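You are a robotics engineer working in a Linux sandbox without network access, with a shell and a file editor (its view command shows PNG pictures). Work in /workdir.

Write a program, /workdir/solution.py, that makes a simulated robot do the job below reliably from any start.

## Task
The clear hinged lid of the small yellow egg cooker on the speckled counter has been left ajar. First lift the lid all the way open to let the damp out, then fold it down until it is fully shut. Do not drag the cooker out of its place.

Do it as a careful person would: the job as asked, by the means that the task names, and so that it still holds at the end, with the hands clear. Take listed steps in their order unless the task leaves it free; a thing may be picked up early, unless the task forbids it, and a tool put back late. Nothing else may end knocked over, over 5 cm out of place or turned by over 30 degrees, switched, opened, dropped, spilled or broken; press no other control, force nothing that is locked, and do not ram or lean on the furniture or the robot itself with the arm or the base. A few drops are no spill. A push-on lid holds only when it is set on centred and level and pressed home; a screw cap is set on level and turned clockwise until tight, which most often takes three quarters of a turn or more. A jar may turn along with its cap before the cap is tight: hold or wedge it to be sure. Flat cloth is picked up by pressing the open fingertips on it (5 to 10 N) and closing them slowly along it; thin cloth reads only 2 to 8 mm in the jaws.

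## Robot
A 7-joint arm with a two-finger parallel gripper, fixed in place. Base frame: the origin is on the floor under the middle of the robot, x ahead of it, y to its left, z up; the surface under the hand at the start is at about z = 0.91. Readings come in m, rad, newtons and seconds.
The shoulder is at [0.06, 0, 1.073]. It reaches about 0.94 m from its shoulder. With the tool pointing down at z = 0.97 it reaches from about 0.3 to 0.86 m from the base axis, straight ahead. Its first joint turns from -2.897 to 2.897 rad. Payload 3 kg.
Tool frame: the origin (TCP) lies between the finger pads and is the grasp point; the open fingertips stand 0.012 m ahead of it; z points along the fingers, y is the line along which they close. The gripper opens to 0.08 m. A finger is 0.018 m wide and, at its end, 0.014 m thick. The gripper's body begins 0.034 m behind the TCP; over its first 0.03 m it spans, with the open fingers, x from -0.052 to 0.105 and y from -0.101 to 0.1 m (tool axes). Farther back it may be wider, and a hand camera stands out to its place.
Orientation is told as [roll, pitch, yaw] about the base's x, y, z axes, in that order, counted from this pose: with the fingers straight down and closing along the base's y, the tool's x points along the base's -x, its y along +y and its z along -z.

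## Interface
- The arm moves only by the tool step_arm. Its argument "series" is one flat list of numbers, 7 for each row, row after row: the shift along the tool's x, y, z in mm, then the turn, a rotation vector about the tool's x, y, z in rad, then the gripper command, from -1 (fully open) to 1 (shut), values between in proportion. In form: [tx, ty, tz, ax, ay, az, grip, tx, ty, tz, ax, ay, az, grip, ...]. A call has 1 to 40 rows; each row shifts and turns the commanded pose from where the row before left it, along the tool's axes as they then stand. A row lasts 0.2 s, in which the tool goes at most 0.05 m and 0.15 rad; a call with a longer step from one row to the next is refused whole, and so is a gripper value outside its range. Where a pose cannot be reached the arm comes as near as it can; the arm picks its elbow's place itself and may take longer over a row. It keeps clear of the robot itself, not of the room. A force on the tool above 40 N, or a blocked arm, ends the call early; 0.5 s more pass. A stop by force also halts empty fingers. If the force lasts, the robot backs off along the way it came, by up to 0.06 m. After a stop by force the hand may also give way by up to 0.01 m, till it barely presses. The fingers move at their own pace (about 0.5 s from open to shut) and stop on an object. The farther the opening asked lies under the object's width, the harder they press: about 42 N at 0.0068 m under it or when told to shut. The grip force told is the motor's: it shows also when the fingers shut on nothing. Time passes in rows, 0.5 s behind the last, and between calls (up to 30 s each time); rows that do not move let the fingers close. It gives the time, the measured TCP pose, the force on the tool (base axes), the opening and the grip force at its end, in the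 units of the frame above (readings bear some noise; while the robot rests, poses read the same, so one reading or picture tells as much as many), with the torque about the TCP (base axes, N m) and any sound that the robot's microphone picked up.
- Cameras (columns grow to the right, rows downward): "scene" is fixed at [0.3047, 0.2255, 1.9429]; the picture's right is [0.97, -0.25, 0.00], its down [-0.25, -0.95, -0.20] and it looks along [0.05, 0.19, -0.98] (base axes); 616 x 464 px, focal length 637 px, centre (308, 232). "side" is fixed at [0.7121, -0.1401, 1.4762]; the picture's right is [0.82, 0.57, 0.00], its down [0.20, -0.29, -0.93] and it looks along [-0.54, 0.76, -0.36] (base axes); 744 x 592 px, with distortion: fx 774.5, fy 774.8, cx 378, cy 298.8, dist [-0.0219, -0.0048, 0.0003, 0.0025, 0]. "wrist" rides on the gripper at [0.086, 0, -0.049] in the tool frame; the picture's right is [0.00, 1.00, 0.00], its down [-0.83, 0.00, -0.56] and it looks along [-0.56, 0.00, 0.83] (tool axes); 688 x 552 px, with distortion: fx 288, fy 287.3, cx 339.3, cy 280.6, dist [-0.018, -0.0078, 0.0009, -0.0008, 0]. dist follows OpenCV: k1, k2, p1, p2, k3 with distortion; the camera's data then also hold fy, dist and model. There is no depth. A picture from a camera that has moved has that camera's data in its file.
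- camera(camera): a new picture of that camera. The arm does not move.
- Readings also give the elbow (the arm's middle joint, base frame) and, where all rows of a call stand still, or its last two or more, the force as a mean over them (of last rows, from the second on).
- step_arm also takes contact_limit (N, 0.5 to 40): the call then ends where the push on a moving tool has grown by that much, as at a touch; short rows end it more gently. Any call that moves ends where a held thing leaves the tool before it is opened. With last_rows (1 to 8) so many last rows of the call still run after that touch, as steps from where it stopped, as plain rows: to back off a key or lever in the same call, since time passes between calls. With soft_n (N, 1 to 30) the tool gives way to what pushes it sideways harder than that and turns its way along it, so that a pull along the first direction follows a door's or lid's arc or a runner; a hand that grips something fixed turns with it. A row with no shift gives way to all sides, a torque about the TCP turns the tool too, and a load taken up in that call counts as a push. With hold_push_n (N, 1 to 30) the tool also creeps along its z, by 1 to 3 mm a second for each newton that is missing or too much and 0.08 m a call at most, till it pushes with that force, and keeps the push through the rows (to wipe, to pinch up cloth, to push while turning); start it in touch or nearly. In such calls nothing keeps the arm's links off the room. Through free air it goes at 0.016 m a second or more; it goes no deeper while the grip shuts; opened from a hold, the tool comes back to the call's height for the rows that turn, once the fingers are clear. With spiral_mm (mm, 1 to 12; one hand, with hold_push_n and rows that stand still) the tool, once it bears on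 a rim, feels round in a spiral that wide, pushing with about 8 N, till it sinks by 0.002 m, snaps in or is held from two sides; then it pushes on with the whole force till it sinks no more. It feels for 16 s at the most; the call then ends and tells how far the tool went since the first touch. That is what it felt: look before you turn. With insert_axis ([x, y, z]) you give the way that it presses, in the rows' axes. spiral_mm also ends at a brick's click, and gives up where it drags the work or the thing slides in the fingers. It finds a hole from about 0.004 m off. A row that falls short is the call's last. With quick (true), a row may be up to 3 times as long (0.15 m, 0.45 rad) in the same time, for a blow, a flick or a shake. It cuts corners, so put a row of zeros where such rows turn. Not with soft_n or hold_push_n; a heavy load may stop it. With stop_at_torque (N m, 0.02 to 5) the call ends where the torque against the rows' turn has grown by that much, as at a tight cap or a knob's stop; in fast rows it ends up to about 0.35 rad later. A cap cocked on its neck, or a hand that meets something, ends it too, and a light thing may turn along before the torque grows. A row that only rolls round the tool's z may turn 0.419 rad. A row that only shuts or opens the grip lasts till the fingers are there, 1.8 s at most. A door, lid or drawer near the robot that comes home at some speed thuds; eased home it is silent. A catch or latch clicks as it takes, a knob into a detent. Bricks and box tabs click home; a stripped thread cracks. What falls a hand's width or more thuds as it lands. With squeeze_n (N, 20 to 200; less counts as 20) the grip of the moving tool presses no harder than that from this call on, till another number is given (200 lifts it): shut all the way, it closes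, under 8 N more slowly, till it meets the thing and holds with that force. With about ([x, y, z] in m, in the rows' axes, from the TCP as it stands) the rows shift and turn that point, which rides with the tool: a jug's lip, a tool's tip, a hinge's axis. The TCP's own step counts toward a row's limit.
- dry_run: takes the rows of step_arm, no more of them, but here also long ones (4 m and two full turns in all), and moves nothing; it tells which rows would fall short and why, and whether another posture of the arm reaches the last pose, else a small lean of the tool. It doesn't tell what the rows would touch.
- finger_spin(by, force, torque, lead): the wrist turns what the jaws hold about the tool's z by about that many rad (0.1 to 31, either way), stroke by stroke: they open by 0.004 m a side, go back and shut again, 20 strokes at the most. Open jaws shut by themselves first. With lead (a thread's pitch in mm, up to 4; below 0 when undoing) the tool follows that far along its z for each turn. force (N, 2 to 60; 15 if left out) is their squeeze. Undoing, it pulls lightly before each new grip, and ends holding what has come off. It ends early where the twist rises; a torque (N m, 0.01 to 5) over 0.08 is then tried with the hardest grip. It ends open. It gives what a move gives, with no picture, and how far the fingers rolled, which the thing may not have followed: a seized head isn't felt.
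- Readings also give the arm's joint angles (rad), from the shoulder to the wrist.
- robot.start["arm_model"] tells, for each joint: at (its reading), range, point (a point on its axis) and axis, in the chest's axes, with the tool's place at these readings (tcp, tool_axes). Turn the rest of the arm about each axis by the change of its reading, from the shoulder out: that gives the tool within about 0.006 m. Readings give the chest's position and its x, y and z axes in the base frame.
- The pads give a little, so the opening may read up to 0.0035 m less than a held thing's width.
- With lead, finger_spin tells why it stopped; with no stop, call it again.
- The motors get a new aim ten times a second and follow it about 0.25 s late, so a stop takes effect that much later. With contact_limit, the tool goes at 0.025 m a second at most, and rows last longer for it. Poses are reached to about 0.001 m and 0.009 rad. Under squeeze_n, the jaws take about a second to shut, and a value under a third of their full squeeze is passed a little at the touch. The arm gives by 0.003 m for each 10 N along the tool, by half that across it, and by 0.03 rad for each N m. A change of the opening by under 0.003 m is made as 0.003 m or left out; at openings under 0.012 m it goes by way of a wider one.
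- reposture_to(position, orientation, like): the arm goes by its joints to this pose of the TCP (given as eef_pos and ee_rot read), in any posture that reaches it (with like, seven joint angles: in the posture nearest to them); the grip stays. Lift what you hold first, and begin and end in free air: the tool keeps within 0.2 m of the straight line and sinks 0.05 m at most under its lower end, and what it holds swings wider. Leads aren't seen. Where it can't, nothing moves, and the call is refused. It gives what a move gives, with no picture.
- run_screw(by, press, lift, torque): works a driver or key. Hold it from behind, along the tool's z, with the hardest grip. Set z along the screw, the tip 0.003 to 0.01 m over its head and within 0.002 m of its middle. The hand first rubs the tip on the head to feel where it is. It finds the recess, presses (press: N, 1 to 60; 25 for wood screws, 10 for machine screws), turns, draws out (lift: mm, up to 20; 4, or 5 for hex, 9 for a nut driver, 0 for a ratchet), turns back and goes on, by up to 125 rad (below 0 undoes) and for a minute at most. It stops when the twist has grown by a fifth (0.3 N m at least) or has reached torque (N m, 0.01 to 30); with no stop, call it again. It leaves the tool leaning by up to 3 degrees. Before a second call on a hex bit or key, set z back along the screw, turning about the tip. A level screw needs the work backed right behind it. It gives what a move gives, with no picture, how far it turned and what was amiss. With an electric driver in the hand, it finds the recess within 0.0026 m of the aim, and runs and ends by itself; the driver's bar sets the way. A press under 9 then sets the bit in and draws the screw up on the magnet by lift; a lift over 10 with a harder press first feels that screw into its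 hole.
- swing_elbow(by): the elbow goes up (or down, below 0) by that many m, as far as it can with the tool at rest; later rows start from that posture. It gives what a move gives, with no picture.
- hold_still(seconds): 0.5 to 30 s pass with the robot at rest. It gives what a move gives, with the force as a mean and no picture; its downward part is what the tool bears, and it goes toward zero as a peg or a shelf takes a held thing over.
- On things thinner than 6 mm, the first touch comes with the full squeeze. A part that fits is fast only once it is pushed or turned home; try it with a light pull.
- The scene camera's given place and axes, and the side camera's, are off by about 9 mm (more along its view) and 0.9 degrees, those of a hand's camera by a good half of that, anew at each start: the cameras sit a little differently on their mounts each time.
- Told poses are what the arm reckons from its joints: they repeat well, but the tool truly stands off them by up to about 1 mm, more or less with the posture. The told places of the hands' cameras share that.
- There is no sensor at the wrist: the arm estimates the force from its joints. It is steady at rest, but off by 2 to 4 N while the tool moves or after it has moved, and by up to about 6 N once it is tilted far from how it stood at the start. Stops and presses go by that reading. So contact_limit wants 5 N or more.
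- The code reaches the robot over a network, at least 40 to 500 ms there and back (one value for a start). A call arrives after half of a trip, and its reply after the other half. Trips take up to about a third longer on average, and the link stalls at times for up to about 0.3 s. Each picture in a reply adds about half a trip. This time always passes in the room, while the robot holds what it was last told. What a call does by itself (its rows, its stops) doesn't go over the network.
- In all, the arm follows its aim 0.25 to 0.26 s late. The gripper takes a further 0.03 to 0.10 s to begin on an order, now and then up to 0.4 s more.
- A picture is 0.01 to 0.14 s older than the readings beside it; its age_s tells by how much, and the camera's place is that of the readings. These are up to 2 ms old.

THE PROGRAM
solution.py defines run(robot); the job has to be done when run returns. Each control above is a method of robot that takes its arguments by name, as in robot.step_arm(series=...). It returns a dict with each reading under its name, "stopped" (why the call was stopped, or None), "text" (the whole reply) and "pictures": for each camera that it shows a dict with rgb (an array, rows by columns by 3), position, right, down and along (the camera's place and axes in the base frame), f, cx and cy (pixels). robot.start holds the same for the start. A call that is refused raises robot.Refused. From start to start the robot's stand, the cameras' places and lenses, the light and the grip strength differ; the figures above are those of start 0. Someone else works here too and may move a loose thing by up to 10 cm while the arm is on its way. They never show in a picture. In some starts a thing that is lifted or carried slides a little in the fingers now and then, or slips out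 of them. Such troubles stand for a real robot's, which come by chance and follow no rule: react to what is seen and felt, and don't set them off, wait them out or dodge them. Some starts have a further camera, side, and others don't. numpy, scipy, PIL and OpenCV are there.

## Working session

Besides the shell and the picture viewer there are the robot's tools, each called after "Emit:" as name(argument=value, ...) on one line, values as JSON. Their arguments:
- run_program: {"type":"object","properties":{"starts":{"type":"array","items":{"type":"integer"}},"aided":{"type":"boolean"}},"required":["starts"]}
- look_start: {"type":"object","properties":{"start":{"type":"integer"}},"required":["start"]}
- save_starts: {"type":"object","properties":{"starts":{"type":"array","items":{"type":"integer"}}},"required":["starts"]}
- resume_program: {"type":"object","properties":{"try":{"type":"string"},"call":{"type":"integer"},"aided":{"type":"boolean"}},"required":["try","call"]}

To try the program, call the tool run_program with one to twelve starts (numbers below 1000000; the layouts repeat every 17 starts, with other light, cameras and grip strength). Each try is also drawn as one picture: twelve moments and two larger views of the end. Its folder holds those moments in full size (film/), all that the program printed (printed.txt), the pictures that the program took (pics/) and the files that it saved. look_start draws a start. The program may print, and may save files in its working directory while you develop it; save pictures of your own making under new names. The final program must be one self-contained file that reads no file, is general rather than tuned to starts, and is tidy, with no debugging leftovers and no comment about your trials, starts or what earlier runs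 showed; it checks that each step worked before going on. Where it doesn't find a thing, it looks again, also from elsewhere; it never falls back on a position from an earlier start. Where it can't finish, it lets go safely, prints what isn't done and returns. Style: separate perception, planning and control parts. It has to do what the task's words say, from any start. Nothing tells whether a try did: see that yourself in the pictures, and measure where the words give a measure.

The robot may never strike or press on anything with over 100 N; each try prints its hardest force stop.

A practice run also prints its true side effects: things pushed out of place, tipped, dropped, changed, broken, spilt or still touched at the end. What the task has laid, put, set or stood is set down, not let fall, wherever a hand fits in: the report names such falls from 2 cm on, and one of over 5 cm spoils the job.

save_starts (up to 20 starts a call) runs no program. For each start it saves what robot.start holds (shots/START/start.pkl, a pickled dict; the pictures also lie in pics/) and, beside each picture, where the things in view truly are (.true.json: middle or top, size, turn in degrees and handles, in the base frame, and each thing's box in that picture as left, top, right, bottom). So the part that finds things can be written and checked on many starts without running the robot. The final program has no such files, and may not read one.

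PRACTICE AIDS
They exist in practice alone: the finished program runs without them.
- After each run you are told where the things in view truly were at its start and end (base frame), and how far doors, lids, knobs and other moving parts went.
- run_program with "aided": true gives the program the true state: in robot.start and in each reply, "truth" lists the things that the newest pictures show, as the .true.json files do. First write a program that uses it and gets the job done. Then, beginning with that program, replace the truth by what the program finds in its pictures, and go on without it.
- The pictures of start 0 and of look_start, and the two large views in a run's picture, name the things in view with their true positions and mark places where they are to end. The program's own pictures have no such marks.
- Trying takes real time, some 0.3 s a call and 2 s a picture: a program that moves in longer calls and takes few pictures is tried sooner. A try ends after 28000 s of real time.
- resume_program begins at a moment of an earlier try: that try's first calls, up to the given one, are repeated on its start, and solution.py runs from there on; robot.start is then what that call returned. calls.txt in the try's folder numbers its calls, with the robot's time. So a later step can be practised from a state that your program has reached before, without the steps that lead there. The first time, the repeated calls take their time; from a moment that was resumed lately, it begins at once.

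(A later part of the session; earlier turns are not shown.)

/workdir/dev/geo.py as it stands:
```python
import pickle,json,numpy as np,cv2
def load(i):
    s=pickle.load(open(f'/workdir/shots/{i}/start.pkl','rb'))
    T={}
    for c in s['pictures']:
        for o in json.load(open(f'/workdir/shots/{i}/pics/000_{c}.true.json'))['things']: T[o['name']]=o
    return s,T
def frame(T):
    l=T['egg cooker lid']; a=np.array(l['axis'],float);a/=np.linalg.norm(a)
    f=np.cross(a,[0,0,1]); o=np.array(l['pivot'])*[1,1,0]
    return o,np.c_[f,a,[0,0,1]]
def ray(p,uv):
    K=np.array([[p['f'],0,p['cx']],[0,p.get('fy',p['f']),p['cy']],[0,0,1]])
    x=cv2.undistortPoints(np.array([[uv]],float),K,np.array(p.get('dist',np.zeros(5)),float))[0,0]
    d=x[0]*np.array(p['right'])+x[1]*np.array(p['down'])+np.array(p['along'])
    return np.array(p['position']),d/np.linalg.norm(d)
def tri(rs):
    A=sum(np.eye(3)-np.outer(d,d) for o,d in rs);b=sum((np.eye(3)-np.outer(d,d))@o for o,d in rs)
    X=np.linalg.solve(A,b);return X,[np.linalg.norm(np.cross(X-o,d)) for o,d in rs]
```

View /workdir/dev/z.png

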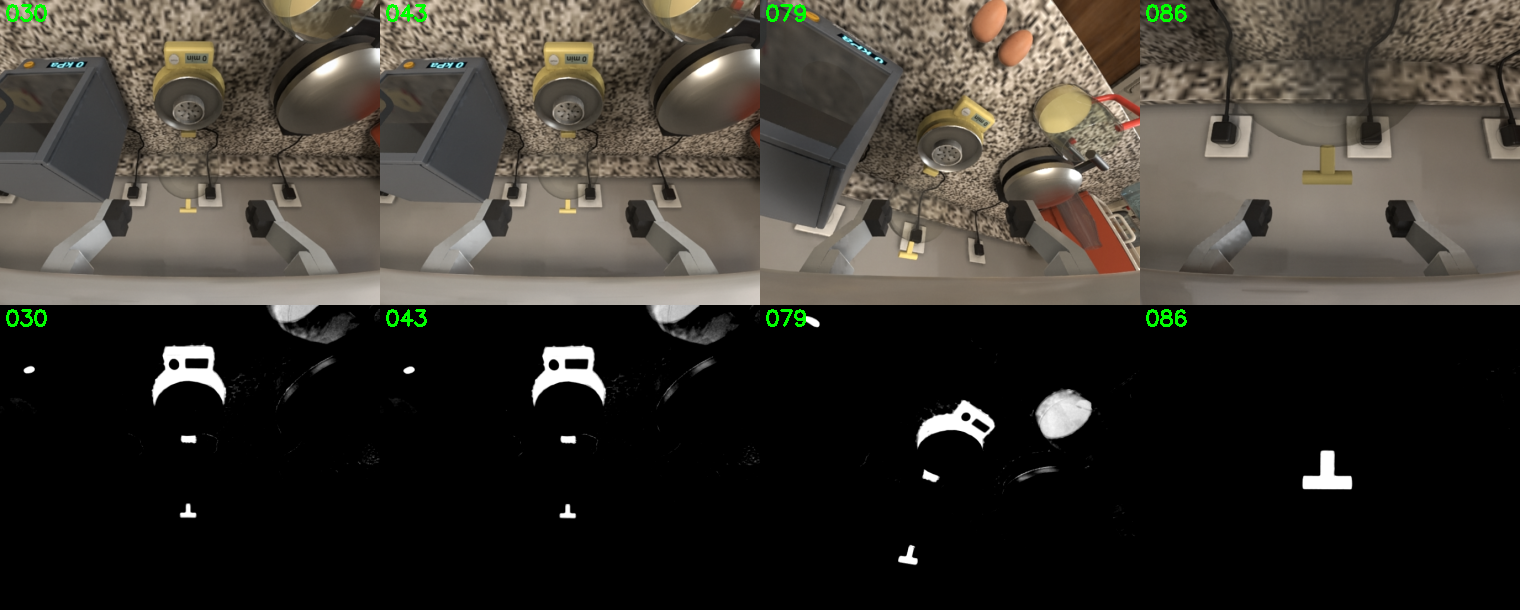

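```bash
cd /workdir && cat dev/p1.py
```

```text
"""Lift the egg cooker's lid all the way open, then fold it fully shut.

The cooker is found by fitting its shape to the yellow in the pictures. The
lid's T-bar is pinched by its two ends, so that it swivels between the pads
while the hand follows the arc round the hinge.
"""
from dataclasses import astuple, dataclass, replace

import cv2
import numpy as np
from scipy.spatial.transform import Rotation


class Trouble(Exception):
    """A step did not work; the message says what was seen or felt."""


# ---------------------------------------------------------------------------
# The cooker. Its frame: origin in the middle of the hinge, x from the front
# panel toward the hinge, y along the hinge, z up. Metres and degrees.
# ---------------------------------------------------------------------------

COUNTER_Z = 0.91
HINGE_HEIGHT = 0.068
SHUT, OPEN = 0.0, 105.0
BAR_WHEN_SHUT = np.array([-0.191, 0.0, 0.0168])
BODY_FRONT = np.array([-0.15, 0.0, -0.035])


def box(xs, ys, zs):
    return np.array([[x, y, z] for x in xs for y in ys for z in zs])


def rings(x, y, *radius_and_z):
    """Points on level circles round one upright axis."""
    turns = np.linspace(0, 2 * np.pi, 32, endpoint=False)
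    return np.array([[x + r * np.cos(t), y + r * np.sin(t), z] for r, z in radius_and_z for t in turns])


# Convex parts as (corner points, yellowness), in the order they cover each other.
BODY_PARTS = [
    (box((-0.0092, 0.005), (-0.018, 0.018), (-0.045, 0.0014)), 0.8),        # hinge block
    (rings(-0.0868, 0, (0.0855, -0.0568), (0.0762, -0.0087)), 1.0),         # body
    (box((-0.1983, -0.155), (-0.044, 0.044), (-0.0627, -0.0318)), 1.0),     # front panel
    (box((-0.1915, -0.174), (-0.0062, 0.0353), (-0.0318,)), 0.0),           # display
    (rings(-0.1821, -0.0265, (0.009, -0.0318), (0.009, -0.028)), 0.0),      # button
    (rings(-0.0868, 0, (0.0772, -0.0067)), 0.0),                            # steel bowl
]
HANDLE_PARTS = [
    (box((-0.191, -0.163), (-0.0054, 0.0054), (0.013, 0.0183)), 1.0),                   # stem
    (BAR_WHEN_SHUT + rings(0, 0, (0.0057, -0.02), (0.0057, 0.02))[:, [0, 2, 1]], 1.0),  # bar
]


@dataclass(frozen=True)
class Cooker:
    """The hinge's place in the base frame, the cooker's heading and the lid's angle."""
    x: float
    y: float
    z: float
    yaw: float
    lid: float

    @property
    def hinge(self):
        return np.array([self.x, self.y, self.z])

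    @property
    def axes(self):
        c, s = np.cos(np.radians(self.yaw)), np.sin(np.radians(self.yaw))
        return np.array([[c, -s, 0], [s, c, 0], [0, 0, 1]])

    @property
    def bar(self):
        return self.on_lid(BAR_WHEN_SHUT)

    def on_body(self, points):
        return self.hinge + np.asarray(points) @ self.axes.T

    def on_lid(self, points):
        c, s = np.cos(np.radians(self.lid)), np.sin(np.radians(self.lid))
        return self.on_body(points @ np.array([[c, 0, -s], [0, 1, 0], [s, 0, c]]))

    def shifted(self, by):
        return replace(self, x=self.x + by[0], y=self.y + by[1])

    def distance_to(self, other):
        """How far the body's front or back, whichever is more, lies from the other's."""
        ends = [BODY_FRONT, np.zeros(3)]
        return np.linalg.norm(self.on_body(ends) - other.on_body(ends), axis=1).max()


# ---------------------------------------------------------------------------
# Perception
# ---------------------------------------------------------------------------

GOOD_MATCH, FAIR_MATCH = 0.8, 0.65
AS_TOLD = np.zeros(6)    # a camera's mounting error: shift (m) and turn (rad) in its own axes

# Per unknown of a fit (the five of Cooker, then the six of the mounting error):
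# the step for its derivative, and how far it is expected to lie off.
FIT_STEP = np.array([2e-4] * 3 + [0.1] * 2 + [2e-4] * 3 + [5e-4] * 3)
FIT_SPREAD = np.array([0.05, 0.05, 0.001, 20.0, 20.0] + [0.004, 0.004, 0.009] + [0.007] * 3)
PLACE = [0, 1, 3]
PLACE_AND_LID = [0, 1, 3, 4]
ALL_BUT_LID = [0, 1, 2, 3, 5, 6, 7, 8, 9, 10]
EVERYTHING = list(range(11))


def yellowness(rgb):
    """1 on yellow plastic and 0 elsewhere; the speckled counter tells what grey looks like."""
    image = cv2.GaussianBlur(np.asarray(rgb, np.float32), (0, 0), 0.7)
    red, green, blue = np.moveaxis(image, 2, 0)
    texture = cv2.blur(np.abs(green - cv2.blur(green, (7, 7))), (15, 15))
    speckled = (texture > np.percentile(texture, 75)) & (green > 30) & (green < 210)
    if not speckled.any():
        return np.zeros_like(green)

    def neutral(channel):
        """The channel's value in a grey as bright as each pixel; highlights lose the cast."""
        cast = np.median(channel[speckled] / green[speckled])
        return np.interp(green, [0, 210, 255], [0, min(210 * cast, 255), 255])

    grey_red, grey_blue = neutral(red), neutral(blue)
    redness = (red - grey_red) / (grey_red + 15)
    off_hue = 1.3 * np.maximum(np.abs(redness) - 0.08, 0)
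    chroma = (grey_blue - blue) / (grey_blue + 15) - off_hue
    return np.clip((chroma - 0.07) / 0.16, 0, 1).astype(np.float32)


class View:
    """The yellow of one picture, with its camera."""

    def __init__(self, picture):
        self.yellow = yellowness(picture["rgb"])
        self.position = np.array(picture["position"], float)
        self.axes = np.column_stack([picture[name] for name in ("right", "down", "along")])
        self.focal = np.array([picture["f"], picture.get("fy", picture["f"])], float)
        self.centre = np.array([picture["cx"], picture["cy"]], float)
        self.dist = np.array(picture.get("dist", np.zeros(5)), float)

    def project(self, points, mount):
        axes = self.axes @ cv2.Rodrigues(mount[3:])[0]
        local = (points - self.position - self.axes @ mount[:3]) @ axes
        flat = local[:, :2] / np.maximum(local[:, 2:], 1e-3)
        x, y = np.clip(flat, -3, 3).T
        r2 = np.minimum(x * x + y * y, 2.5)    # the lens model holds only within the picture
        k1, k2, p1, p2, k3 = self.dist
        radial = 1 + r2 * (k1 + r2 * (k2 + r2 * k3))
        bent = np.column_stack([x * radial + 2 * p1 * x * y + p2 * (r2 + 2 * x * x),
                                y * radial + 2 * p2 * x * y + p1 * (r2 + 2 * y * y)])
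        return bent * self.focal + self.centre

    def point_at_height(self, pixel, z):
        """Where a pixel's ray comes down to that height; None if it hardly descends."""
        flat = ((np.asarray(pixel, float) - self.centre) / self.focal).reshape(1, 1, 2)
        ray = self.axes @ np.append(cv2.undistortPoints(flat, np.eye(3), self.dist), 1.0)
        return self.position + ray * (z - self.position[2]) / ray[2] if ray[2] < -0.1 else None

    def outlines(self, cooker, mount, body=True, handle=True):
        """The cooker's parts as (pixels, yellowness), back to front."""
        parts = [(cooker.on_body(points), level) for points, level in BODY_PARTS if body]
        parts += [(cooker.on_lid(points), level) for points, level in HANDLE_PARTS if handle]
        return [(self.project(points, mount), level) for points, level in parts]


class Patch:
    """A grid of every so-manyth pixel round some outlines, to compare drawing and picture on."""

    def __init__(self, view, outlines, stride, margin=6):
        pixels = np.vstack([points for points, _ in outlines])
        size = np.array(view.yellow.shape[::-1])
        low = np.clip(pixels.min(axis=0) - margin * stride, 0, size - 2 * stride).astype(int)
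        high = np.clip(pixels.max(axis=0) + margin * stride, low + 2 * stride, size).astype(int)
        crop = cv2.GaussianBlur(view.yellow[low[1]:high[1], low[0]:high[0]], (0, 0), stride)
        self.corner, self.stride, self.seen = low, stride, crop[::stride, ::stride]

    def draw(self, outlines):
        canvas = np.zeros_like(self.seen)
        for pixels, level in outlines:
            hull = cv2.convexHull(((pixels - self.corner) / self.stride).astype(np.float32))[:, 0]
            left, top = np.maximum(hull.min(axis=0) - 1, 0).astype(int)
            right, bottom = np.minimum(hull.max(axis=0) + 3, canvas.shape[::-1]).astype(int)
            if len(hull) < 3 or right <= left or bottom <= top:
                continue
            edges = np.roll(hull, -1, axis=0) - hull
            outward = edges[:, ::-1] * np.float32([1, -1]) / np.linalg.norm(edges, axis=1)[:, None]
            cells = np.mgrid[top:bottom, left:right][::-1].reshape(2, -1).astype(np.float32)
            outside = (outward @ cells - (outward * hull).sum(axis=1)[:, None]).max(axis=0)
            area = canvas[top:bottom, left:right]
            area += np.clip(0.5 - outside, 0, 1).reshape(area.shape) * (level - area)
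        return cv2.GaussianBlur(canvas, (0, 0), 1.0)

    def misfit(self, outlines):
        return (self.draw(outlines) - self.seen).ravel()


def match(view, cooker, mount, body=True):
    """Overlap, 0 to 1, of drawn and seen yellow: round the cooker, or round its handle alone."""
    patch = Patch(view, view.outlines(cooker, mount, body=body), 1)
    drawn = patch.draw(view.outlines(cooker, mount))
    return 2 * (drawn * patch.seen).sum() / ((drawn ** 2).sum() + (patch.seen ** 2).sum() + 1)


def fit(views, cooker, mount, free, strides):
    """Gauss-Newton fit of the free unknowns to the views, from coarse to fine."""
    def split(values):
        return Cooker(*values[:5]), values[5:]

    def misfit(values):
        return np.concatenate([patch.misfit(view.outlines(*split(values)))
                               for view, patch in zip(views, patches)])

    values = np.r_[astuple(cooker), mount]
    expected = np.r_[astuple(replace(cooker, z=COUNTER_Z + HINGE_HEIGHT)), AS_TOLD]
    stiffness = np.diag(FIT_SPREAD[free] ** -2.0)
    for stride in strides:
        patches = [Patch(view, view.outlines(*split(values)), stride) for view in views]
        for _ in range(10):
            error = misfit(values)
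            slope = np.array([(misfit(values + np.diag(FIT_STEP)[i]) - error) / FIT_STEP[i] for i in free])
            weighted = slope / (1 + (error / 0.4) ** 2)
            change = np.linalg.solve(weighted @ slope.T + stiffness,
                                     stiffness @ (expected - values)[free] - weighted @ error)
            values[free] += change
            if np.all(np.abs(change) < 0.5 * stride * FIT_STEP[free]):
                break
    return split(values)


def scan_lid(views, cooker, mount):
    """The cooker with the lid's angle, out of its whole swing, that suits the views best."""
    options = [replace(cooker, lid=lid) for lid in np.linspace(SHUT, OPEN, 43)]
    cost = np.zeros(len(options))
    for view in views:
        drawings = [view.outlines(option, mount) for option in options]
        patch = Patch(view, sum(drawings, []), 3)
        cost += [np.sum(patch.misfit(drawing) ** 2) for drawing in drawings]
    return options[np.argmin(cost)]


def refine(view, cooker, mount):
    """Fit a rough guess to one view. Returns the match and the cooker."""
    cooker, _ = fit([view], cooker, mount, PLACE, (6, 3))
    cooker, _ = fit([view], scan_lid([view], cooker, mount), mount, PLACE_AND_LID, (3, 2))
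    return match(view, cooker, mount), cooker


def guesses(view, mount):
    """Rough (score, cooker) pairs: the body's drawing slid over each yellow blob, at each heading."""
    mask = cv2.morphologyEx((view.yellow > 0.6).astype(np.uint8), cv2.MORPH_OPEN, np.ones((3, 3)))
    _, _, stats, middles = cv2.connectedComponentsWithStats(mask)
    height = COUNTER_Z + HINGE_HEIGHT + BODY_FRONT[2]
    for blob in 1 + np.argsort(-stats[1:, cv2.CC_STAT_AREA])[:8]:
        spot = view.point_at_height(middles[blob], height)
        if spot is None or stats[blob, cv2.CC_STAT_AREA] < 80:
            continue
        for yaw in range(-180, 180, 15):
            cooker = Cooker(0.0, 0.0, COUNTER_Z + HINGE_HEIGHT, yaw, SHUT)
            cooker = cooker.shifted(spot - cooker.on_body(BODY_FRONT))
            outlines = view.outlines(cooker, mount, handle=False)
            tight, wide = Patch(view, outlines, 3, margin=3), Patch(view, outlines, 3, margin=20)
            scores = cv2.matchTemplate(wide.seen, tight.draw(outlines), cv2.TM_CCOEFF_NORMED)
            _, score, _, cell = cv2.minMaxLoc(scores)
            slid = wide.corner + wide.stride * np.array(cell) - tight.corner
            better = view.point_at_height(middles[blob] + slid, height)
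            if better is not None:
                yield score, cooker.shifted(better - spot)


def detect(view, mount):
    """Search a whole view for the cooker. Returns the match and the cooker, or (0, None)."""
    best = sorted(guesses(view, mount), key=lambda guess: -guess[0])[:3]
    found = [refine(view, cooker, mount) for _, cooker in best]
    return max(found, key=lambda result: result[0], default=(0.0, None))
```

```bash
cd /workdir && cat dev/p2.py && cat dev/dbg.py && cat dev/rp.py && cat dev/det.py && ls runs
```

```text
def fit_together(views, cooker, mount):
    """Fit the cooker and the camera's mount to wrist views, all of which have to agree."""
    cooker, mount = fit(views, cooker, mount, EVERYTHING, (6, 3, 2))
    for view in views:
        alone, _ = fit([view], cooker, mount, PLACE, (3, 2))
        if match(view, cooker, mount) < FAIR_MATCH or np.linalg.norm(alone.bar - cooker.bar) > 0.005:
            raise Trouble("the pictures disagree on where the cooker stands")
    if np.median([match(view, cooker, mount, body=False) for view in views]) < FAIR_MATCH:
        raise Trouble("the lid's handle does not show clearly")
    return cooker, mount


# ---------------------------------------------------------------------------
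# Planning. A pose is (TCP position, tool axes as columns) in the base frame.
# ---------------------------------------------------------------------------

FINGERS_DOWN = np.diag([-1.0, 1.0, -1.0])
STAND_OFF = 0.04        # from the bar, before gripping and after letting go
INWARD = 0.0012         # an arc this much too tight keeps the light cooker on its feet
ARC_STEP = 2.5          # degrees of lid per row
ARC_LEG = 25.0          # degrees of lid between checks of the grip


def tool_axes(heading, lean):
    """Fingers down, then leaned forward along the heading; they close across it."""
    return Rotation.from_euler("yz", [-lean, heading], degrees=True).as_matrix() @ FINGERS_DOWN


def search_poses(position):
    """Drawn-in poses that uncover the counter for the scene camera and sweep the wrist camera."""
    bearing = np.degrees(np.arctan2(position[1], position[0]))
    for heading in bearing + np.array([0, -30, 30]):
        turn = np.radians(heading)
        yield np.array([0.36 * np.cos(turn), 0.36 * np.sin(turn), COUNTER_Z + 0.42]), tool_axes(heading, 0)


def front_pose(cooker):
    """Above and before the cooker, clear of the lid at any angle."""
    return cooker.on_body([-0.23, 0, 0.25]), tool_axes(cooker.yaw, 25)


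def side_poses(cooker):
    return [(cooker.on_body([-0.22, 0.095 * side, 0.22]), tool_axes(cooker.yaw - 35 * side, 12))
            for side in (-1, 1)]


def bar_pose(cooker, lid, stand_off=0.0, inward=0.0):
    """The pads at the bar's ends with the lid at that angle.

    The hand is steep over the shut lid, to keep its camera off things lying in
    front, and leans more as the lid opens, to reach in under the wall cabinets.
    """
    reach = np.linalg.norm(replace(cooker, lid=OPEN).bar[:2])
    lean = np.interp(lid, [SHUT, OPEN], [15, np.interp(reach, [0.9, 0.98], [45, 60])])
    axes = tool_axes(cooker.yaw, lean)
    spoke = replace(cooker, lid=lid).bar - cooker.hinge
    return cooker.hinge + spoke * (1 - inward / np.linalg.norm(spoke)) - stand_off * axes[:, 2], axes


def stages(start, end, most):
    """Even steps of at most that size, from just after start up to end."""
    return np.linspace(start, end, max(1, int(np.ceil(abs(end - start) / most))) + 1)[1:]


def rows_through(start, poses, shift):
    """Rows of (shift in mm, turn) in the tool's own axes that lead straight through the poses."""
    position, axes = start
    rows = []
    for goal, goal_axes in poses:
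        way, turn = goal - position, Rotation.from_matrix(axes.T @ goal_axes).as_rotvec()
        count = int(np.ceil(max(np.linalg.norm(way) / shift, np.linalg.norm(turn) / 0.11, 1)))
        for _ in range(count):
            rows.append(np.r_[1000 * axes.T @ way, turn] / count)
            axes = axes @ Rotation.from_rotvec(turn / count).as_matrix()
        position = goal
    return rows


# ---------------------------------------------------------------------------
# Control
# ---------------------------------------------------------------------------

STILL = np.zeros(6)
SQUEEZE_N = 20
SEATED_N = 5.0                  # rise of the force that tells that the lid is down
BAR_IN_JAWS = (0.035, 0.058)    # openings that mean the bar is held by its ends
ROUNDS = 10


class Arm:
    """Moves the tool to poses in the base frame and keeps track of the commanded one."""

    def __init__(self, robot):
        self.robot = robot
        self.reading = robot.start
        self.aim = self.pose
        self.grip = -1.0

    @property
    def pose(self):
        turn = Rotation.from_euler("xyz", self.reading["ee_rot"]).as_matrix()
        return np.array(self.reading["eef_pos"], float), turn @ FINGERS_DOWN

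    @property
    def upward_force(self):
        return self.reading["wrist_force"][2]

    @property
    def opening(self):
        return self.reading["opening"]

    def is_at(self, pose, within):
        position, axes = self.pose
        return (np.linalg.norm(position - pose[0]) < within
                and Rotation.from_matrix(axes.T @ pose[1]).magnitude() < 0.06)

    def send(self, rows, **options):
        for first in range(0, len(rows), 40):
            series = [float(value) for row in rows[first:first + 40] for value in (*row, self.grip)]
            try:
                self.reading = self.robot.step_arm(series=series, **options)
                stopped = self.reading["stopped"]
            except self.robot.Refused as refusal:
                stopped = f"refused ({refusal})"
            if stopped:
                self.aim = self.pose
                raise Trouble(f"the arm stopped: {stopped}")

    def move(self, poses, shift=0.025, **options):
        rows = rows_through(self.aim, poses, shift)
        self.aim = poses[-1]
        self.send(rows + [STILL], **options)

    def go(self, *poses, **options):
        """Move through free air and make sure of arriving."""
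        self.move(poses, **options)
        if not self.is_at(poses[-1], 0.0025):
            self.aim = self.pose
            self.move(poses[-1:], **options)
        if not self.is_at(poses[-1], 0.005):
            self.aim = self.pose
            raise Trouble("the arm does not reach its pose")

    def set_grip(self, grip):
        self.grip = grip
        self.send([STILL] * 3, squeeze_n=SQUEEZE_N)


class Lookout:
    """Carries the camera about and keeps the latest estimate of the cooker."""

    def __init__(self, robot, arm):
        self.robot, self.arm = robot, arm
        self.cooker = None
        self.mount = AS_TOLD

    def view(self, camera="wrist"):
        return View(self.robot.camera(camera=camera)["pictures"][camera])

    def sightings(self):
        """Rough finds of the cooker: as last seen, from where the arm is, then from elsewhere."""
        if self.cooker:
            yield self.cooker
        for pose in [self.arm.aim, *search_poses(self.robot.start["eef_pos"])]:
            self.arm.go(pose)
            finds = [detect(self.view("scene"), AS_TOLD), detect(self.view(), self.mount)]
            score, cooker = max(finds, key=lambda find: find[0])
            if score > GOOD_MATCH:
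                yield cooker

    def face_cooker(self):
        """Bring the hand before the cooker and return the view that shows it there."""
        for rough in self.sightings():
            self.arm.go(front_pose(rough))
            view = self.view()
            score, cooker = detect(view, self.mount)
            if score > GOOD_MATCH:
                self.cooker = cooker
                return view
        raise Trouble("the egg cooker is nowhere to be seen")

    def measure(self):
        """Measure cooker and lid from three sides and close up; the hand ends before the bar."""
        views = [self.face_cooker()]
        for pose in side_poses(self.cooker):
            self.arm.go(pose)
            views.append(self.view())
        cooker, mount = fit(views, self.cooker, self.mount, ALL_BUT_LID, (10, 6))
        cooker, mount = fit_together(views, scan_lid(views, cooker, mount), mount)
        self.arm.go(front_pose(cooker))
        self.arm.go(bar_pose(cooker, cooker.lid, STAND_OFF), shift=0.012)
        self.cooker, self.mount = fit_together(views + [self.view()], cooker, mount)
        return self.cooker


class Swing:
    """One grip of the bar and one swing of the lid."""

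    def __init__(self, arm, cooker):
        self.arm, self.cooker, self.lid = arm, cooker, cooker.lid

    def carry_out(self, motion):
        try:
            self.arm.go(bar_pose(self.cooker, self.lid), shift=0.005, contact_limit=10)
            self.arm.set_grip(1.0)
            self.check_hold()
            motion(self)
        finally:
            self.let_go()

    def check_hold(self):
        if not BAR_IN_JAWS[0] < self.arm.opening < BAR_IN_JAWS[1]:
            raise Trouble(f"the handle is not in the jaws (opening {1000 * self.arm.opening:.0f} mm)")

    def turn_to(self, goal, shift=0.01):
        for leg_end in stages(self.lid, goal, ARC_LEG):
            arc = [bar_pose(self.cooker, lid, inward=INWARD) for lid in stages(self.lid, leg_end, ARC_STEP)]
            self.arm.move(arc, shift, contact_limit=25)
            self.lid = leg_end
            self.check_hold()
            if not self.arm.is_at(arc[-1], 0.012):
                raise Trouble("the hand falls short of the lid's arc")

    def lift_open(self):
        """Go a touch past the stop, so that the lid surely meets it, then ease off."""
        self.turn_to(OPEN - 3)
        self.turn_to(OPEN + 1.8, shift=0.003)
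        self.turn_to(OPEN + 0.6, shift=0.002)

    def fold_shut(self):
        """Ease the lid onto its rim and press until the rim is felt."""
        self.turn_to(SHUT + 4)
        unloaded = self.arm.upward_force
        for past in (0.8, 1.3, 1.8, 2.3, 2.8):
            self.turn_to(SHUT - past, shift=0.0015)
            if self.arm.upward_force - unloaded > SEATED_N:
                break

    def let_go(self):
        self.arm.set_grip(-1.0)
        if self.arm.opening < BAR_IN_JAWS[1]:
            raise Trouble("the jaws do not open")
        position, axes = self.arm.aim
        self.arm.move([(position - STAND_OFF * axes[:, 2], axes)], shift=0.01)


# What is to be done, the lid's angle for it, how near it has to be seen, and the motion.
STEPS = [
    ("lift the lid all the way open", OPEN, 1.5, Swing.lift_open),
    ("fold the lid fully shut", SHUT, 1.0, Swing.fold_shut),
]


def run(robot):
    arm = Arm(robot)
    lookout = Lookout(robot, arm)
    steps = list(STEPS)
    first_seen = None
    for rounds_left in reversed(range(ROUNDS)):
        try:
            if arm.opening < BAR_IN_JAWS[1]:
                arm.set_grip(-1.0)
            cooker = lookout.measure()
            first_seen = first_seen or cooker
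            name, angle, tolerance, _ = steps[0]
            if abs(np.clip(cooker.lid, SHUT, OPEN) - angle) < tolerance:
                print(f"Done: {name} (lid seen at {cooker.lid:.1f} degrees, "
                      f"cooker {1000 * cooker.distance_to(first_seen):.0f} mm from where it was first measured).")
                steps.pop(0)
            if not steps or not rounds_left:
                break
            Swing(arm, cooker).carry_out(steps[0][3])
        except Trouble as trouble:
            print(f"Trouble: {trouble}.")
    try:
        if lookout.cooker:
            arm.go(front_pose(lookout.cooker))
    except Trouble as trouble:
        print(f"Not done: take the hand clear ({trouble}).")
    for name, *_ in steps:
        print(f"Not done: {name}.")


_send=Arm.send
def _logged(self,rows,**o):
    try: _send(self,rows,**o)
    finally:
        p,R=self.pose;r=self.reading
        with open('log.txt','a') as f:
            print(r['t'],len(rows),self.aim[0].round(3),'e',((p-self.aim[0])*1000).round(1),'r',round(Rotation.from_matrix(R.T@self.aim[1]).magnitude(),3),'F',r['wrist_force'],r['opening'],'q',np.round(r['joint angles'],2),r['stopped'] or '',[k+':'+str(r[k]) for k in r if k not in self.robot.start and 'joints allow' not in k and 'mean' not in k] or '',file=f)
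Arm.send=_logged
from dims import *
import json
def pic(f):
    p=json.load(open(f[:-3]+'json'));p['rgb']=cv2.imread(f)[...,::-1];return p
if __name__=='__main__':
  for f in sorted(glob.glob(sys.argv[1]+'/pics/*.png'))[:int(sys.argv[2])]:
    if 'side' in f: continue
    p=pic(f);m,k=detect(View(p),AS_TOLD)
    print(f[-13:-4],np.round(p['position'],3),round(float(m),2),k and np.round(astuple(k),2).tolist())
from dims import *
from geo import load
for i in map(int,sys.argv[1:]):
    s,T=load(i);l=T['egg cooker lid'];a=l['axis'];t=Cooker(*l['pivot'],np.degrees(np.arctan2(-a[0],a[1])),l['now'])
    o=f'{i} z{t.z} '
    for c in ('scene','wrist'):
        t0=time.time();m,k=detect(View(s['pictures'][c]),AS_TOLD)
        o+=f'| {c} {m:.2f} '+(f'd{k.distance_to(t)*1000:.0f} yaw{k.yaw-t.yaw:.1f} lid{k.lid:.0f} {time.time()-t0:.1f}s' if k else '')
    print(o)
002_start2
003_start0
003_start1
003_start3
003_start4
003_start5
003_start6
003_start7
003_start8
004_start0
005_start1
005_start2
005_start3
005_start4
005_start5
005_start6
005_start7
007_start21
008_start101
008_start102
008_start103
008_start104
008_start105
008_start106
008_start107
008_start108
008_start109
008_start110
009_start110
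```

```bash
cd /workdir && ls runs/008_start110 && cat runs/008_start110/printed.txt && cut -c1-220 runs/008_start110/calls.txt | sed -n 1,90p; ls runs/008_start110/pics | grep png | tr '\n' ' '
```

```text
calls.txt
film
film.png
pics
printed.txt
solution.py
Trouble: the arm does not reach its pose.
Trouble: the arm does not reach its pose.
Done: lift the lid all the way open (lid seen at 105.6 degrees, cooker 0 mm from where it was first measured).
Trouble: the arm does not reach its pose.
Trouble: the arm does not reach its pose.
Trouble: the arm does not reach its pose.
Trouble: the arm does not reach its pose.
Trouble: the arm does not reach its pose.
Trouble: the arm does not reach its pose.
Not done: fold the lid fully shut.
1 1.2 s step_arm
2 1.6 s camera
3 2.7 s camera
4 7.3 s step_arm
5 7.7 s camera
6 10.9 s step_arm
7 11.4 s camera
8 15.1 s step_arm
9 15.7 s camera
10 18.8 s step_arm
11 21.8 s step_arm
12 22.2 s camera
13 25.8 s step_arm
14 28.7 s step_arm
15 33.0 s step_arm
16 37.3 s step_arm
17 41.6 s step_arm
18 44.4 s step_arm
19 46.0 s step_arm
20 47.8 s step_arm
21 49.7 s step_arm
22 53.1 s step_arm
23 53.5 s camera
24 55.8 s step_arm
25 56.2 s camera
26 57.4 s camera
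27 60.1 s step_arm
28 60.5 s camera
29 65.2 s step_arm
30 65.6 s camera
31 66.7 s camera
32 71.2 s step_arm
33 71.6 s camera
34 75.2 s step_arm
35 75.6 s camera
36 76.6 s camera
37 79.9 s step_arm
38 80.5 s camera
39 87.0 s step_arm
40 88.2 s step_arm
41 92.3 s step_arm
42 92.8 s camera
43 95.0 s step_arm
44 95.5 s camera
45 96.9 s camera
46 99.2 s step_arm
47 99.7 s camera
48 104.1 s step_arm
49 104.7 s camera
50 105.7 s camera
51 110.0 s step_arm
52 110.5 s camera
53 114.2 s step_arm
54 114.6 s camera
55 115.6 s camera
56 119.1 s step_arm
57 119.5 s camera
58 124.9 s step_arm
59 126.0 s step_arm
60 130.1 s step_arm
61 130.6 s camera
62 133.8 s step_arm
63 134.4 s camera
64 138.1 s step_arm
65 138.7 s camera
66 141.7 s step_arm
67 147.4 s step_arm
68 148.7 s step_arm
69 149.2 s camera
70 152.1 s step_arm
71 153.3 s step_arm
72 154.8 s step_arm
73 156.7 s step_arm
74 160.1 s step_arm
75 160.7 s camera
76 162.8 s step_arm
77 163.3 s camera
78 164.5 s camera
79 166.6 s step_arm
80 167.0 s camera
81 171.6 s step_arm
82 172.0 s camera
83 173.2 s camera
84 177.4 s step_arm
85 177.9 s camera
86 181.5 s step_arm
87 181.9 s camera
88 183.0 s camera
89 186.3 s step_arm
90 186.9 s camera
000_scene.png 000_side.png 000_wrist.png 002_scene.png 003_wrist.png 006_wrist.png 008_wrist.png 011_wrist.png 015_wrist.png 030_wrist.png 033_scene.png 034_wrist.png 036_wrist.png 039_scene.png 040_wrist.png 043_wrist.png 045_scene.png 046_wrist.png 048_wrist.png 054_wrist.png 056_scene.png 057_wrist.png 059_wrist.png 062_scene.png 063_wrist.png 065_wrist.png 068_scene.png 069_wrist.png 071_wrist.png 076_wrist.png 079_wrist.png 081_wrist.png 086_wrist.png 094_wrist.png 096_scene.png 097_wrist.png 099_wrist.png 101_scene.png 102_wrist.png 104_wrist.png 107_scene.png 108_wrist.png 110_wrist.png 112_wrist.png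 115_wrist.png 118_wrist.png 125_wrist.png 127_scene.png 128_wrist.png 130_wrist.png 132_scene.png 133_wrist.png 135_wrist.png 137_scene.png 138_wrist.png 140_wrist.png 145_wrist.png 147_scene.png 148_wrist.png 150_wrist.png 152_scene.png 153_wrist.png 155_wrist.png 157_scene.png 158_wrist.png 160_wrist.png 165_wrist.png 167_scene.png 168_wrist.png 170_wrist.png 172_scene.png 173_wrist.png 175_wrist.png 177_wrist.png 179_wrist.png 183_wrist.png 190_wrist.png 192_wrist.png 194_wrist.png 197_wrist.png 204_wrist.png 206_scene.png 207_wrist.png 209_wrist.png 211_scene.png 212_wrist.png 214_wrist.png 216_scene.png 217_wrist.png 219_wrist.png 221_wrist.png 223_wrist.png 227_wrist.png 
```

```bash
cd /workdir && cat runs/009_start110/log.txt | cut -c1-260; cat dev/dims.py | head -30
```

```text
1.1 2 [0.03  0.435 1.344] e [-0.1  0.   0. ] r 0.0 F [0.0, 0.1, 0.0] 0.08 q [ 1.48 -0.3   0.12  1.68  0.04  1.76  1.61]  
7.3 15 [0.333 0.363 1.228] e [-0.2 -0.1 -0.5] r 0.005 F [-0.9, 0.8, 0.2] 0.08 q [ 1.43 -0.63 -0.38  2.36 -0.4   0.98  0.43]  
10.9 7 [0.41  0.307 1.198] e [-0.3  0.4 -0.5] r 0.004 F [-0.8, -0.6, -1.7] 0.08 q [ 1.62 -0.59 -0.76  2.19 -0.32  1.22 -0.41]  
15.1 13 [0.273 0.44  1.198] e [ 0.3  0.5 -0.1] r 0.002 F [-0.4, 0.4, -1.9] 0.08 q [ 1.46 -0.31 -0.24  2.1  -0.27  1.25  1.11]  
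18.8 7 [0.332 0.358 1.228] e [-0.1  0.1 -0.3] r 0.003 F [-1.9, 1.3, -1.3] 0.08 q [ 1.5  -0.67 -0.44  2.37 -0.47  1.01  0.47]  
21.9 11 [0.372 0.399 1.125] e [-0.2 -0.8  0.2] r 0.003 F [-0.6, 0.7, -0.1] 0.08 q [ 1.53 -0.42 -0.58  2.42 -0.46  0.71  0.44]  
25.8 10 [0.383 0.41  1.088] e [ 0.   0.2 -0.5] r 0.003 F [-1.6, -0.4, 0.2] 0.08 q [ 1.55 -0.32 -0.63  2.44 -0.42  0.58  0.42]  
28.9 3 [0.383 0.41  1.088] e [-0.2  0.1 -0.4] r 0.003 F [-1.2, 0.2, 0.5] 0.0515 q [ 1.54 -0.32 -0.63  2.44 -0.42  0.59  0.42]  
33.1 11 [0.424 0.452 1.142] e [-0.3 -0.3  0.2] r 0.004 F [-1.3, -1.5, -1.0] 0.0515 q [ 1.57 -0.22 -0.65  2.26 -0.34  0.55  0.34]  
37.4 11 [0.477 0.506 1.168] e [-0.2 -0.7 -0.4] r 0.002 F [-2.3, -0.3, -2.3] 0.0513 q [ 1.58  0.   -0.7   2.06 -0.12  0.43  0.18]  
41.7 11 [0.532 0.562 1.161] e [-0.1 -0.3 -0.6] r 0.005 F [-2.2, -0.8, -1.4] 0.0513 q [ 1.48  0.28 -0.64  1.84  0.26  0.31 -0.08]  
44.0 7 [0.542 0.573 1.155] e [-0.3 -1.  -0.3] r 0.004 F [-3.6, -1.2, -0.9] 0.0511 q [ 1.44  0.33 -0.6   1.8   0.3   0.29 -0.12]  
45.5 3 [0.54  0.57  1.157] e [ 0.4 -0.6 -0.3] r 0.004 F [-1.6, 0.0, -1.9] 0.0511 q [ 1.45  0.32 -0.61  1.82  0.29  0.29 -0.11]  
47.3 3 [0.54  0.57  1.157] e [ 0.2 -0.3 -0.5] r 0.004 F [-2.4, 0.9, -1.9] 0.08 q [ 1.45  0.32 -0.61  1.82  0.29  0.29 -0.1 ]  
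49.2 5 [0.52  0.55  1.185] e [ 0.3 -0.1 -0.4] r 0.004 F [-0.2, -0.2, -1.7] 0.08 q [ 1.54  0.2  -0.7   1.9   0.14  0.31 -0.  ]  
52.6 12 [0.332 0.358 1.229] e [ 0.1 -0.8 -1.2] r 0.002 F [-0.6, 0.7, -2.7] 0.08 q [ 1.55 -0.69 -0.47  2.37 -0.5   1.02  0.5 ]  
55.2 2 [0.332 0.358 1.229] e [ 0.2 -0.6 -1.3] r 0.002 F [-0.6, 0.7, -2.7] 0.08 q [ 1.55 -0.69 -0.47  2.37 -0.5   1.02  0.5 ]  
59.1 2 [0.333 0.358 1.228] e [-0.5 -0.7 -0.8] r 0.002 F [-0.5, 0.7, -2.6] 0.08 q [ 1.55 -0.69 -0.47  2.37 -0.5   1.02  0.5 ]  
64.3 14 [0.025 0.359 1.33 ] e [-0.7 -0.3 -0.4] r 0.005 F [-1.4, 0.2, -0.3] 0.08 q [ 1.93 -0.55 -0.17  1.93 -0.09  1.75  0.27]  
70.2 14 [0.331 0.359 1.228] e [-0.5  0.3 -0.9] r 0.005 F [-0.9, 0.6, -1.5] 0.08 q [ 1.56 -0.69 -0.48  2.37 -0.51  1.02  0.51]  
73.9 7 [0.407 0.299 1.198] e [-0.4  0.7 -1.2] r 0.003 F [-0.7, 1.1, -1.2] 0.08 q [ 1.76 -0.71 -0.84  2.2  -0.45  1.27 -0.31]  
78.0 13 [0.272 0.432 1.198] e [-0.1  0.5 -0.7] r 0.003 F [-1.3, 0.1, -0.9] 0.08 q [ 1.61 -0.35 -0.37  2.12 -0.32  1.26  1.15]  
81.5 7 [0.332 0.358 1.228] e [ 0.4  0.5 -1.2] r 0.003 F [-0.9, 0.0, -2.3] 0.08 q [ 1.6  -0.7  -0.51  2.36 -0.54  1.04  0.52]  
87.1 24 [0.519 0.55  1.186] e [ 0.4  0.4 -0.1] r 0.006 F [-1.0, 1.5, -1.9] 0.08 q [ 1.71  0.23 -0.87  1.89  0.26  0.32 -0.08]  
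91.3 10 [0.54  0.571 1.158] e [ 0.1  1.  -0.7] r 0.004 F [-2.5, 1.6, -1.7] 0.08 q [ 1.56  0.35 -0.74  1.8   0.41  0.31 -0.18]  
94.1 3 [0.54  0.571 1.158] e [ 0.1  0.6 -0.5] r 0.005 F [-1.3, 1.1, -1.8] 0.0511 q [ 1.56  0.35 -0.73  1.8   0.42  0.31 -0.19]  
97.9 10 [0.494 0.523 1.169] e [ 0.7  1.1 -0.7] r 0.005 F [-0.9, 1.0, -0.9] 0.0511 q [ 1.79  0.12 -0.92  1.99  0.06  0.39  0.06]  
101.7 10 [0.447 0.476 1.157] e [ 0.1  1.4 -0.9] r 0.005 F [1.7, 0.0, -4.1] 0.0511 q [ 1.86 -0.16 -0.94  2.16 -0.38  0.51  0.37]  
105.5 10 [0.407 0.434 1.124] e [ 0.5  0.8 -1.1] r 0.006 F [1.4, 0.5, -2.3] 0.0511 q [ 1.76 -0.31 -0.82  2.32 -0.51  0.6   0.48]  
109.4 10 [0.377 0.404 1.072] e [-0.1  0.9 -0.2] r 0.006 F [1.2, -1.7, -1.4] 0.0511 q [ 1.74 -0.36 -0.82  2.45 -0.55  0.61  0.52]  
113.2 10 [0.361 0.388 1.008] e [-1.   0.8 -0.1] r 0.002 F [-1.7, -0.4, -0.6] 0.0511 q [ 1.79 -0.29 -0.9   2.53 -0.48  0.56  0.47]  
116.7 13 [0.36  0.387 0.992] e [-0.9  0.7  1.2] r 0.006 F [-2.1, -0.9, 1.2] 0.0511 q [ 1.81 -0.26 -0.92  2.54 -0.44  0.53  0.44]  
118.2 3 [0.36  0.387 0.991] e [-0.9  0.6  2.1] r 0.006 F [-1.7, -0.3, 4.1] 0.0511 q [ 1.81 -0.25 -0.92  2.54 -0.44  0.53  0.44]  
119.7 3 [0.36  0.387 0.989] e [-0.7  0.7  3.7] r 0.006 F [-2.7, -2.4, 9.2] 0.0511 q [ 1.81 -0.25 -0.92  2.54 -0.44  0.53  0.44]  
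121.9 3 [0.36  0.387 0.989] e [-0.7  0.7  3.9] r 0.007 F [-0.5, 0.8, 0.6] 0.08 q [ 1.8  -0.25 -0.92  2.55 -0.45  0.52  0.44]  
123.7 5 [0.353 0.379 1.028] e [-0.1  0.8  0.6] r 0.006 F [-1.2, 0.6, -0.5] 0.08 q [ 1.74 -0.37 -0.83  2.53 -0.5   0.66  0.48]  
126.6 10 [0.332 0.358 1.228] e [0.2 0.9 0.4] r 0.005 F [0.0, 1.2, -1.3] 0.08 q [ 1.65 -0.71 -0.54  2.35 -0.57  1.06  0.54]  
130.3 7 [0.405 0.298 1.198] e [-0.4  1.  -0.4] r 0.007 F [-2.0, 1.0, -1.3] 0.08 q [ 1.84 -0.78 -0.88  2.2  -0.51  1.31 -0.25]  
134.4 13 [0.27  0.432 1.198] e [0.1 0.8 0.4] r 0.002 F [0.0, 0.4, -1.5] 0.08 q [ 1.68 -0.36 -0.42  2.12 -0.35  1.27  1.18]  
138.1 7 [0.331 0.357 1.228] e [0.4 0.9 0. ] r 0.006 F [-2.0, 0.4, -1.0] 0.08 q [ 1.69 -0.74 -0.57  2.35 -0.6   1.07  0.58]  
142.7 18 [0.351 0.378 1.034] e [-0.7  0.4 -0.3] r 0.003 F [-2.1, 0.1, 1.6] 0.08 q [ 1.79 -0.41 -0.87  2.53 -0.56  0.69  0.53]  
146.5 9 [0.331 0.358 1.228] e [ 0.1  0.6 -0.2] r 0.006 F [-2.4, 2.4, -1.6] 0.08 q [ 1.7  -0.74 -0.57  2.35 -0.6   1.08  0.58]  
import os;os.environ['OMP_NUM_THREADS']=os.environ['OPENBLAS_NUM_THREADS']='1'
import sys,glob,pickle,time;sys.path.insert(0,'/workdir')
import numpy as np,cv2
import dev.p1 as P
from dev.p1 import *
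from dev.base import thing
from dev.sheet import sheet
D=dict(hx0=-10,hx1=10,hy=18,hz=2,cx=-80,R=85,z0=-62,z1=-30,Rm=77,zm=-2,px=-200,py=44,pz0=-58,pz1=-32,dx0=-191,dx1=-173,dy0=-8,dy1=35,bx=-182,by=-27,br=9,sx=-156,sy=7,sz0=12,sz1=21,L=26,r=7)
def setd(v):
    d=type('d',(),{k:x/1000 for k,x in zip(D,v)})
    P.BODY_PARTS=[(box((d.hx0,d.hx1),(-d.hy,d.hy),(-.045,d.hz)),.8),(rings(d.cx,0,(d.R,d.z0),(d.R,d.z1),(d.Rm-.001,d.zm-.002)),1),
      (box((d.px,-.155),(-d.py,d.py),(d.pz0,d.pz1)),1),(box((d.dx0,d.dx1),(d.dy0,d.dy1),(d.pz1,)),0),(rings(d.bx,d.by,(d.br,d.pz1),(d.br,-.028)),0),(rings(d.cx,0,(d.Rm,d.zm)),0)]
    P.HANDLE_PARTS=[(box((-.191,d.sx),(-d.sy,d.sy),(d.sz0,d.sz1)),1),(BAR_WHEN_SHUT+rings(0,0,(d.r,-d.L),(d.r,d.L))[:,[0,2,1]],1)]
def true(r):
    l=thing(r,'egg cooker lid');a=l['axis']
    return Cooker(*l['pivot'],np.degrees(np.arctan2(-a[0],a[1])),l['now'])
if __name__=='__main__':
    v=np.array(list(D.values()),float);setd(v);v0=v.copy()
    runs=[]
    for d in sorted(glob.glob('runs/00[45]_*')):
        S=pickle.load(open(d+'/shots.pkl','rb'))[1:]
        runs.append([(View(r['pictures']['wrist']),true(r)) for t,r in S])
    M=np.zeros((len(runs),6));n=len(v)
    for stride in (6,6,6,3,3,3,2,2,1,1,1):
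        N=n+6*len(runs);H=np.zeros((N,N));g=np.zeros(N);c=0
        for k,run in enumerate(runs):
            setd(v);pat=[Patch(w,w.outlines(t,M[k]),stride) for w,t in run]
            f=lambda m:np.concatenate([p.misfit(w.outlines(t,m)) for p,(w,t) in zip(pat,run)])
            e=f(M[k]);J=[(f(M[k]+np.eye(6)[i]*FIT_STEP[5+i])-e)/FIT_STEP[5+i] for i in range(6)];idx=list(range(n+6*k,n+6*k+6))
            if stride<6:
```

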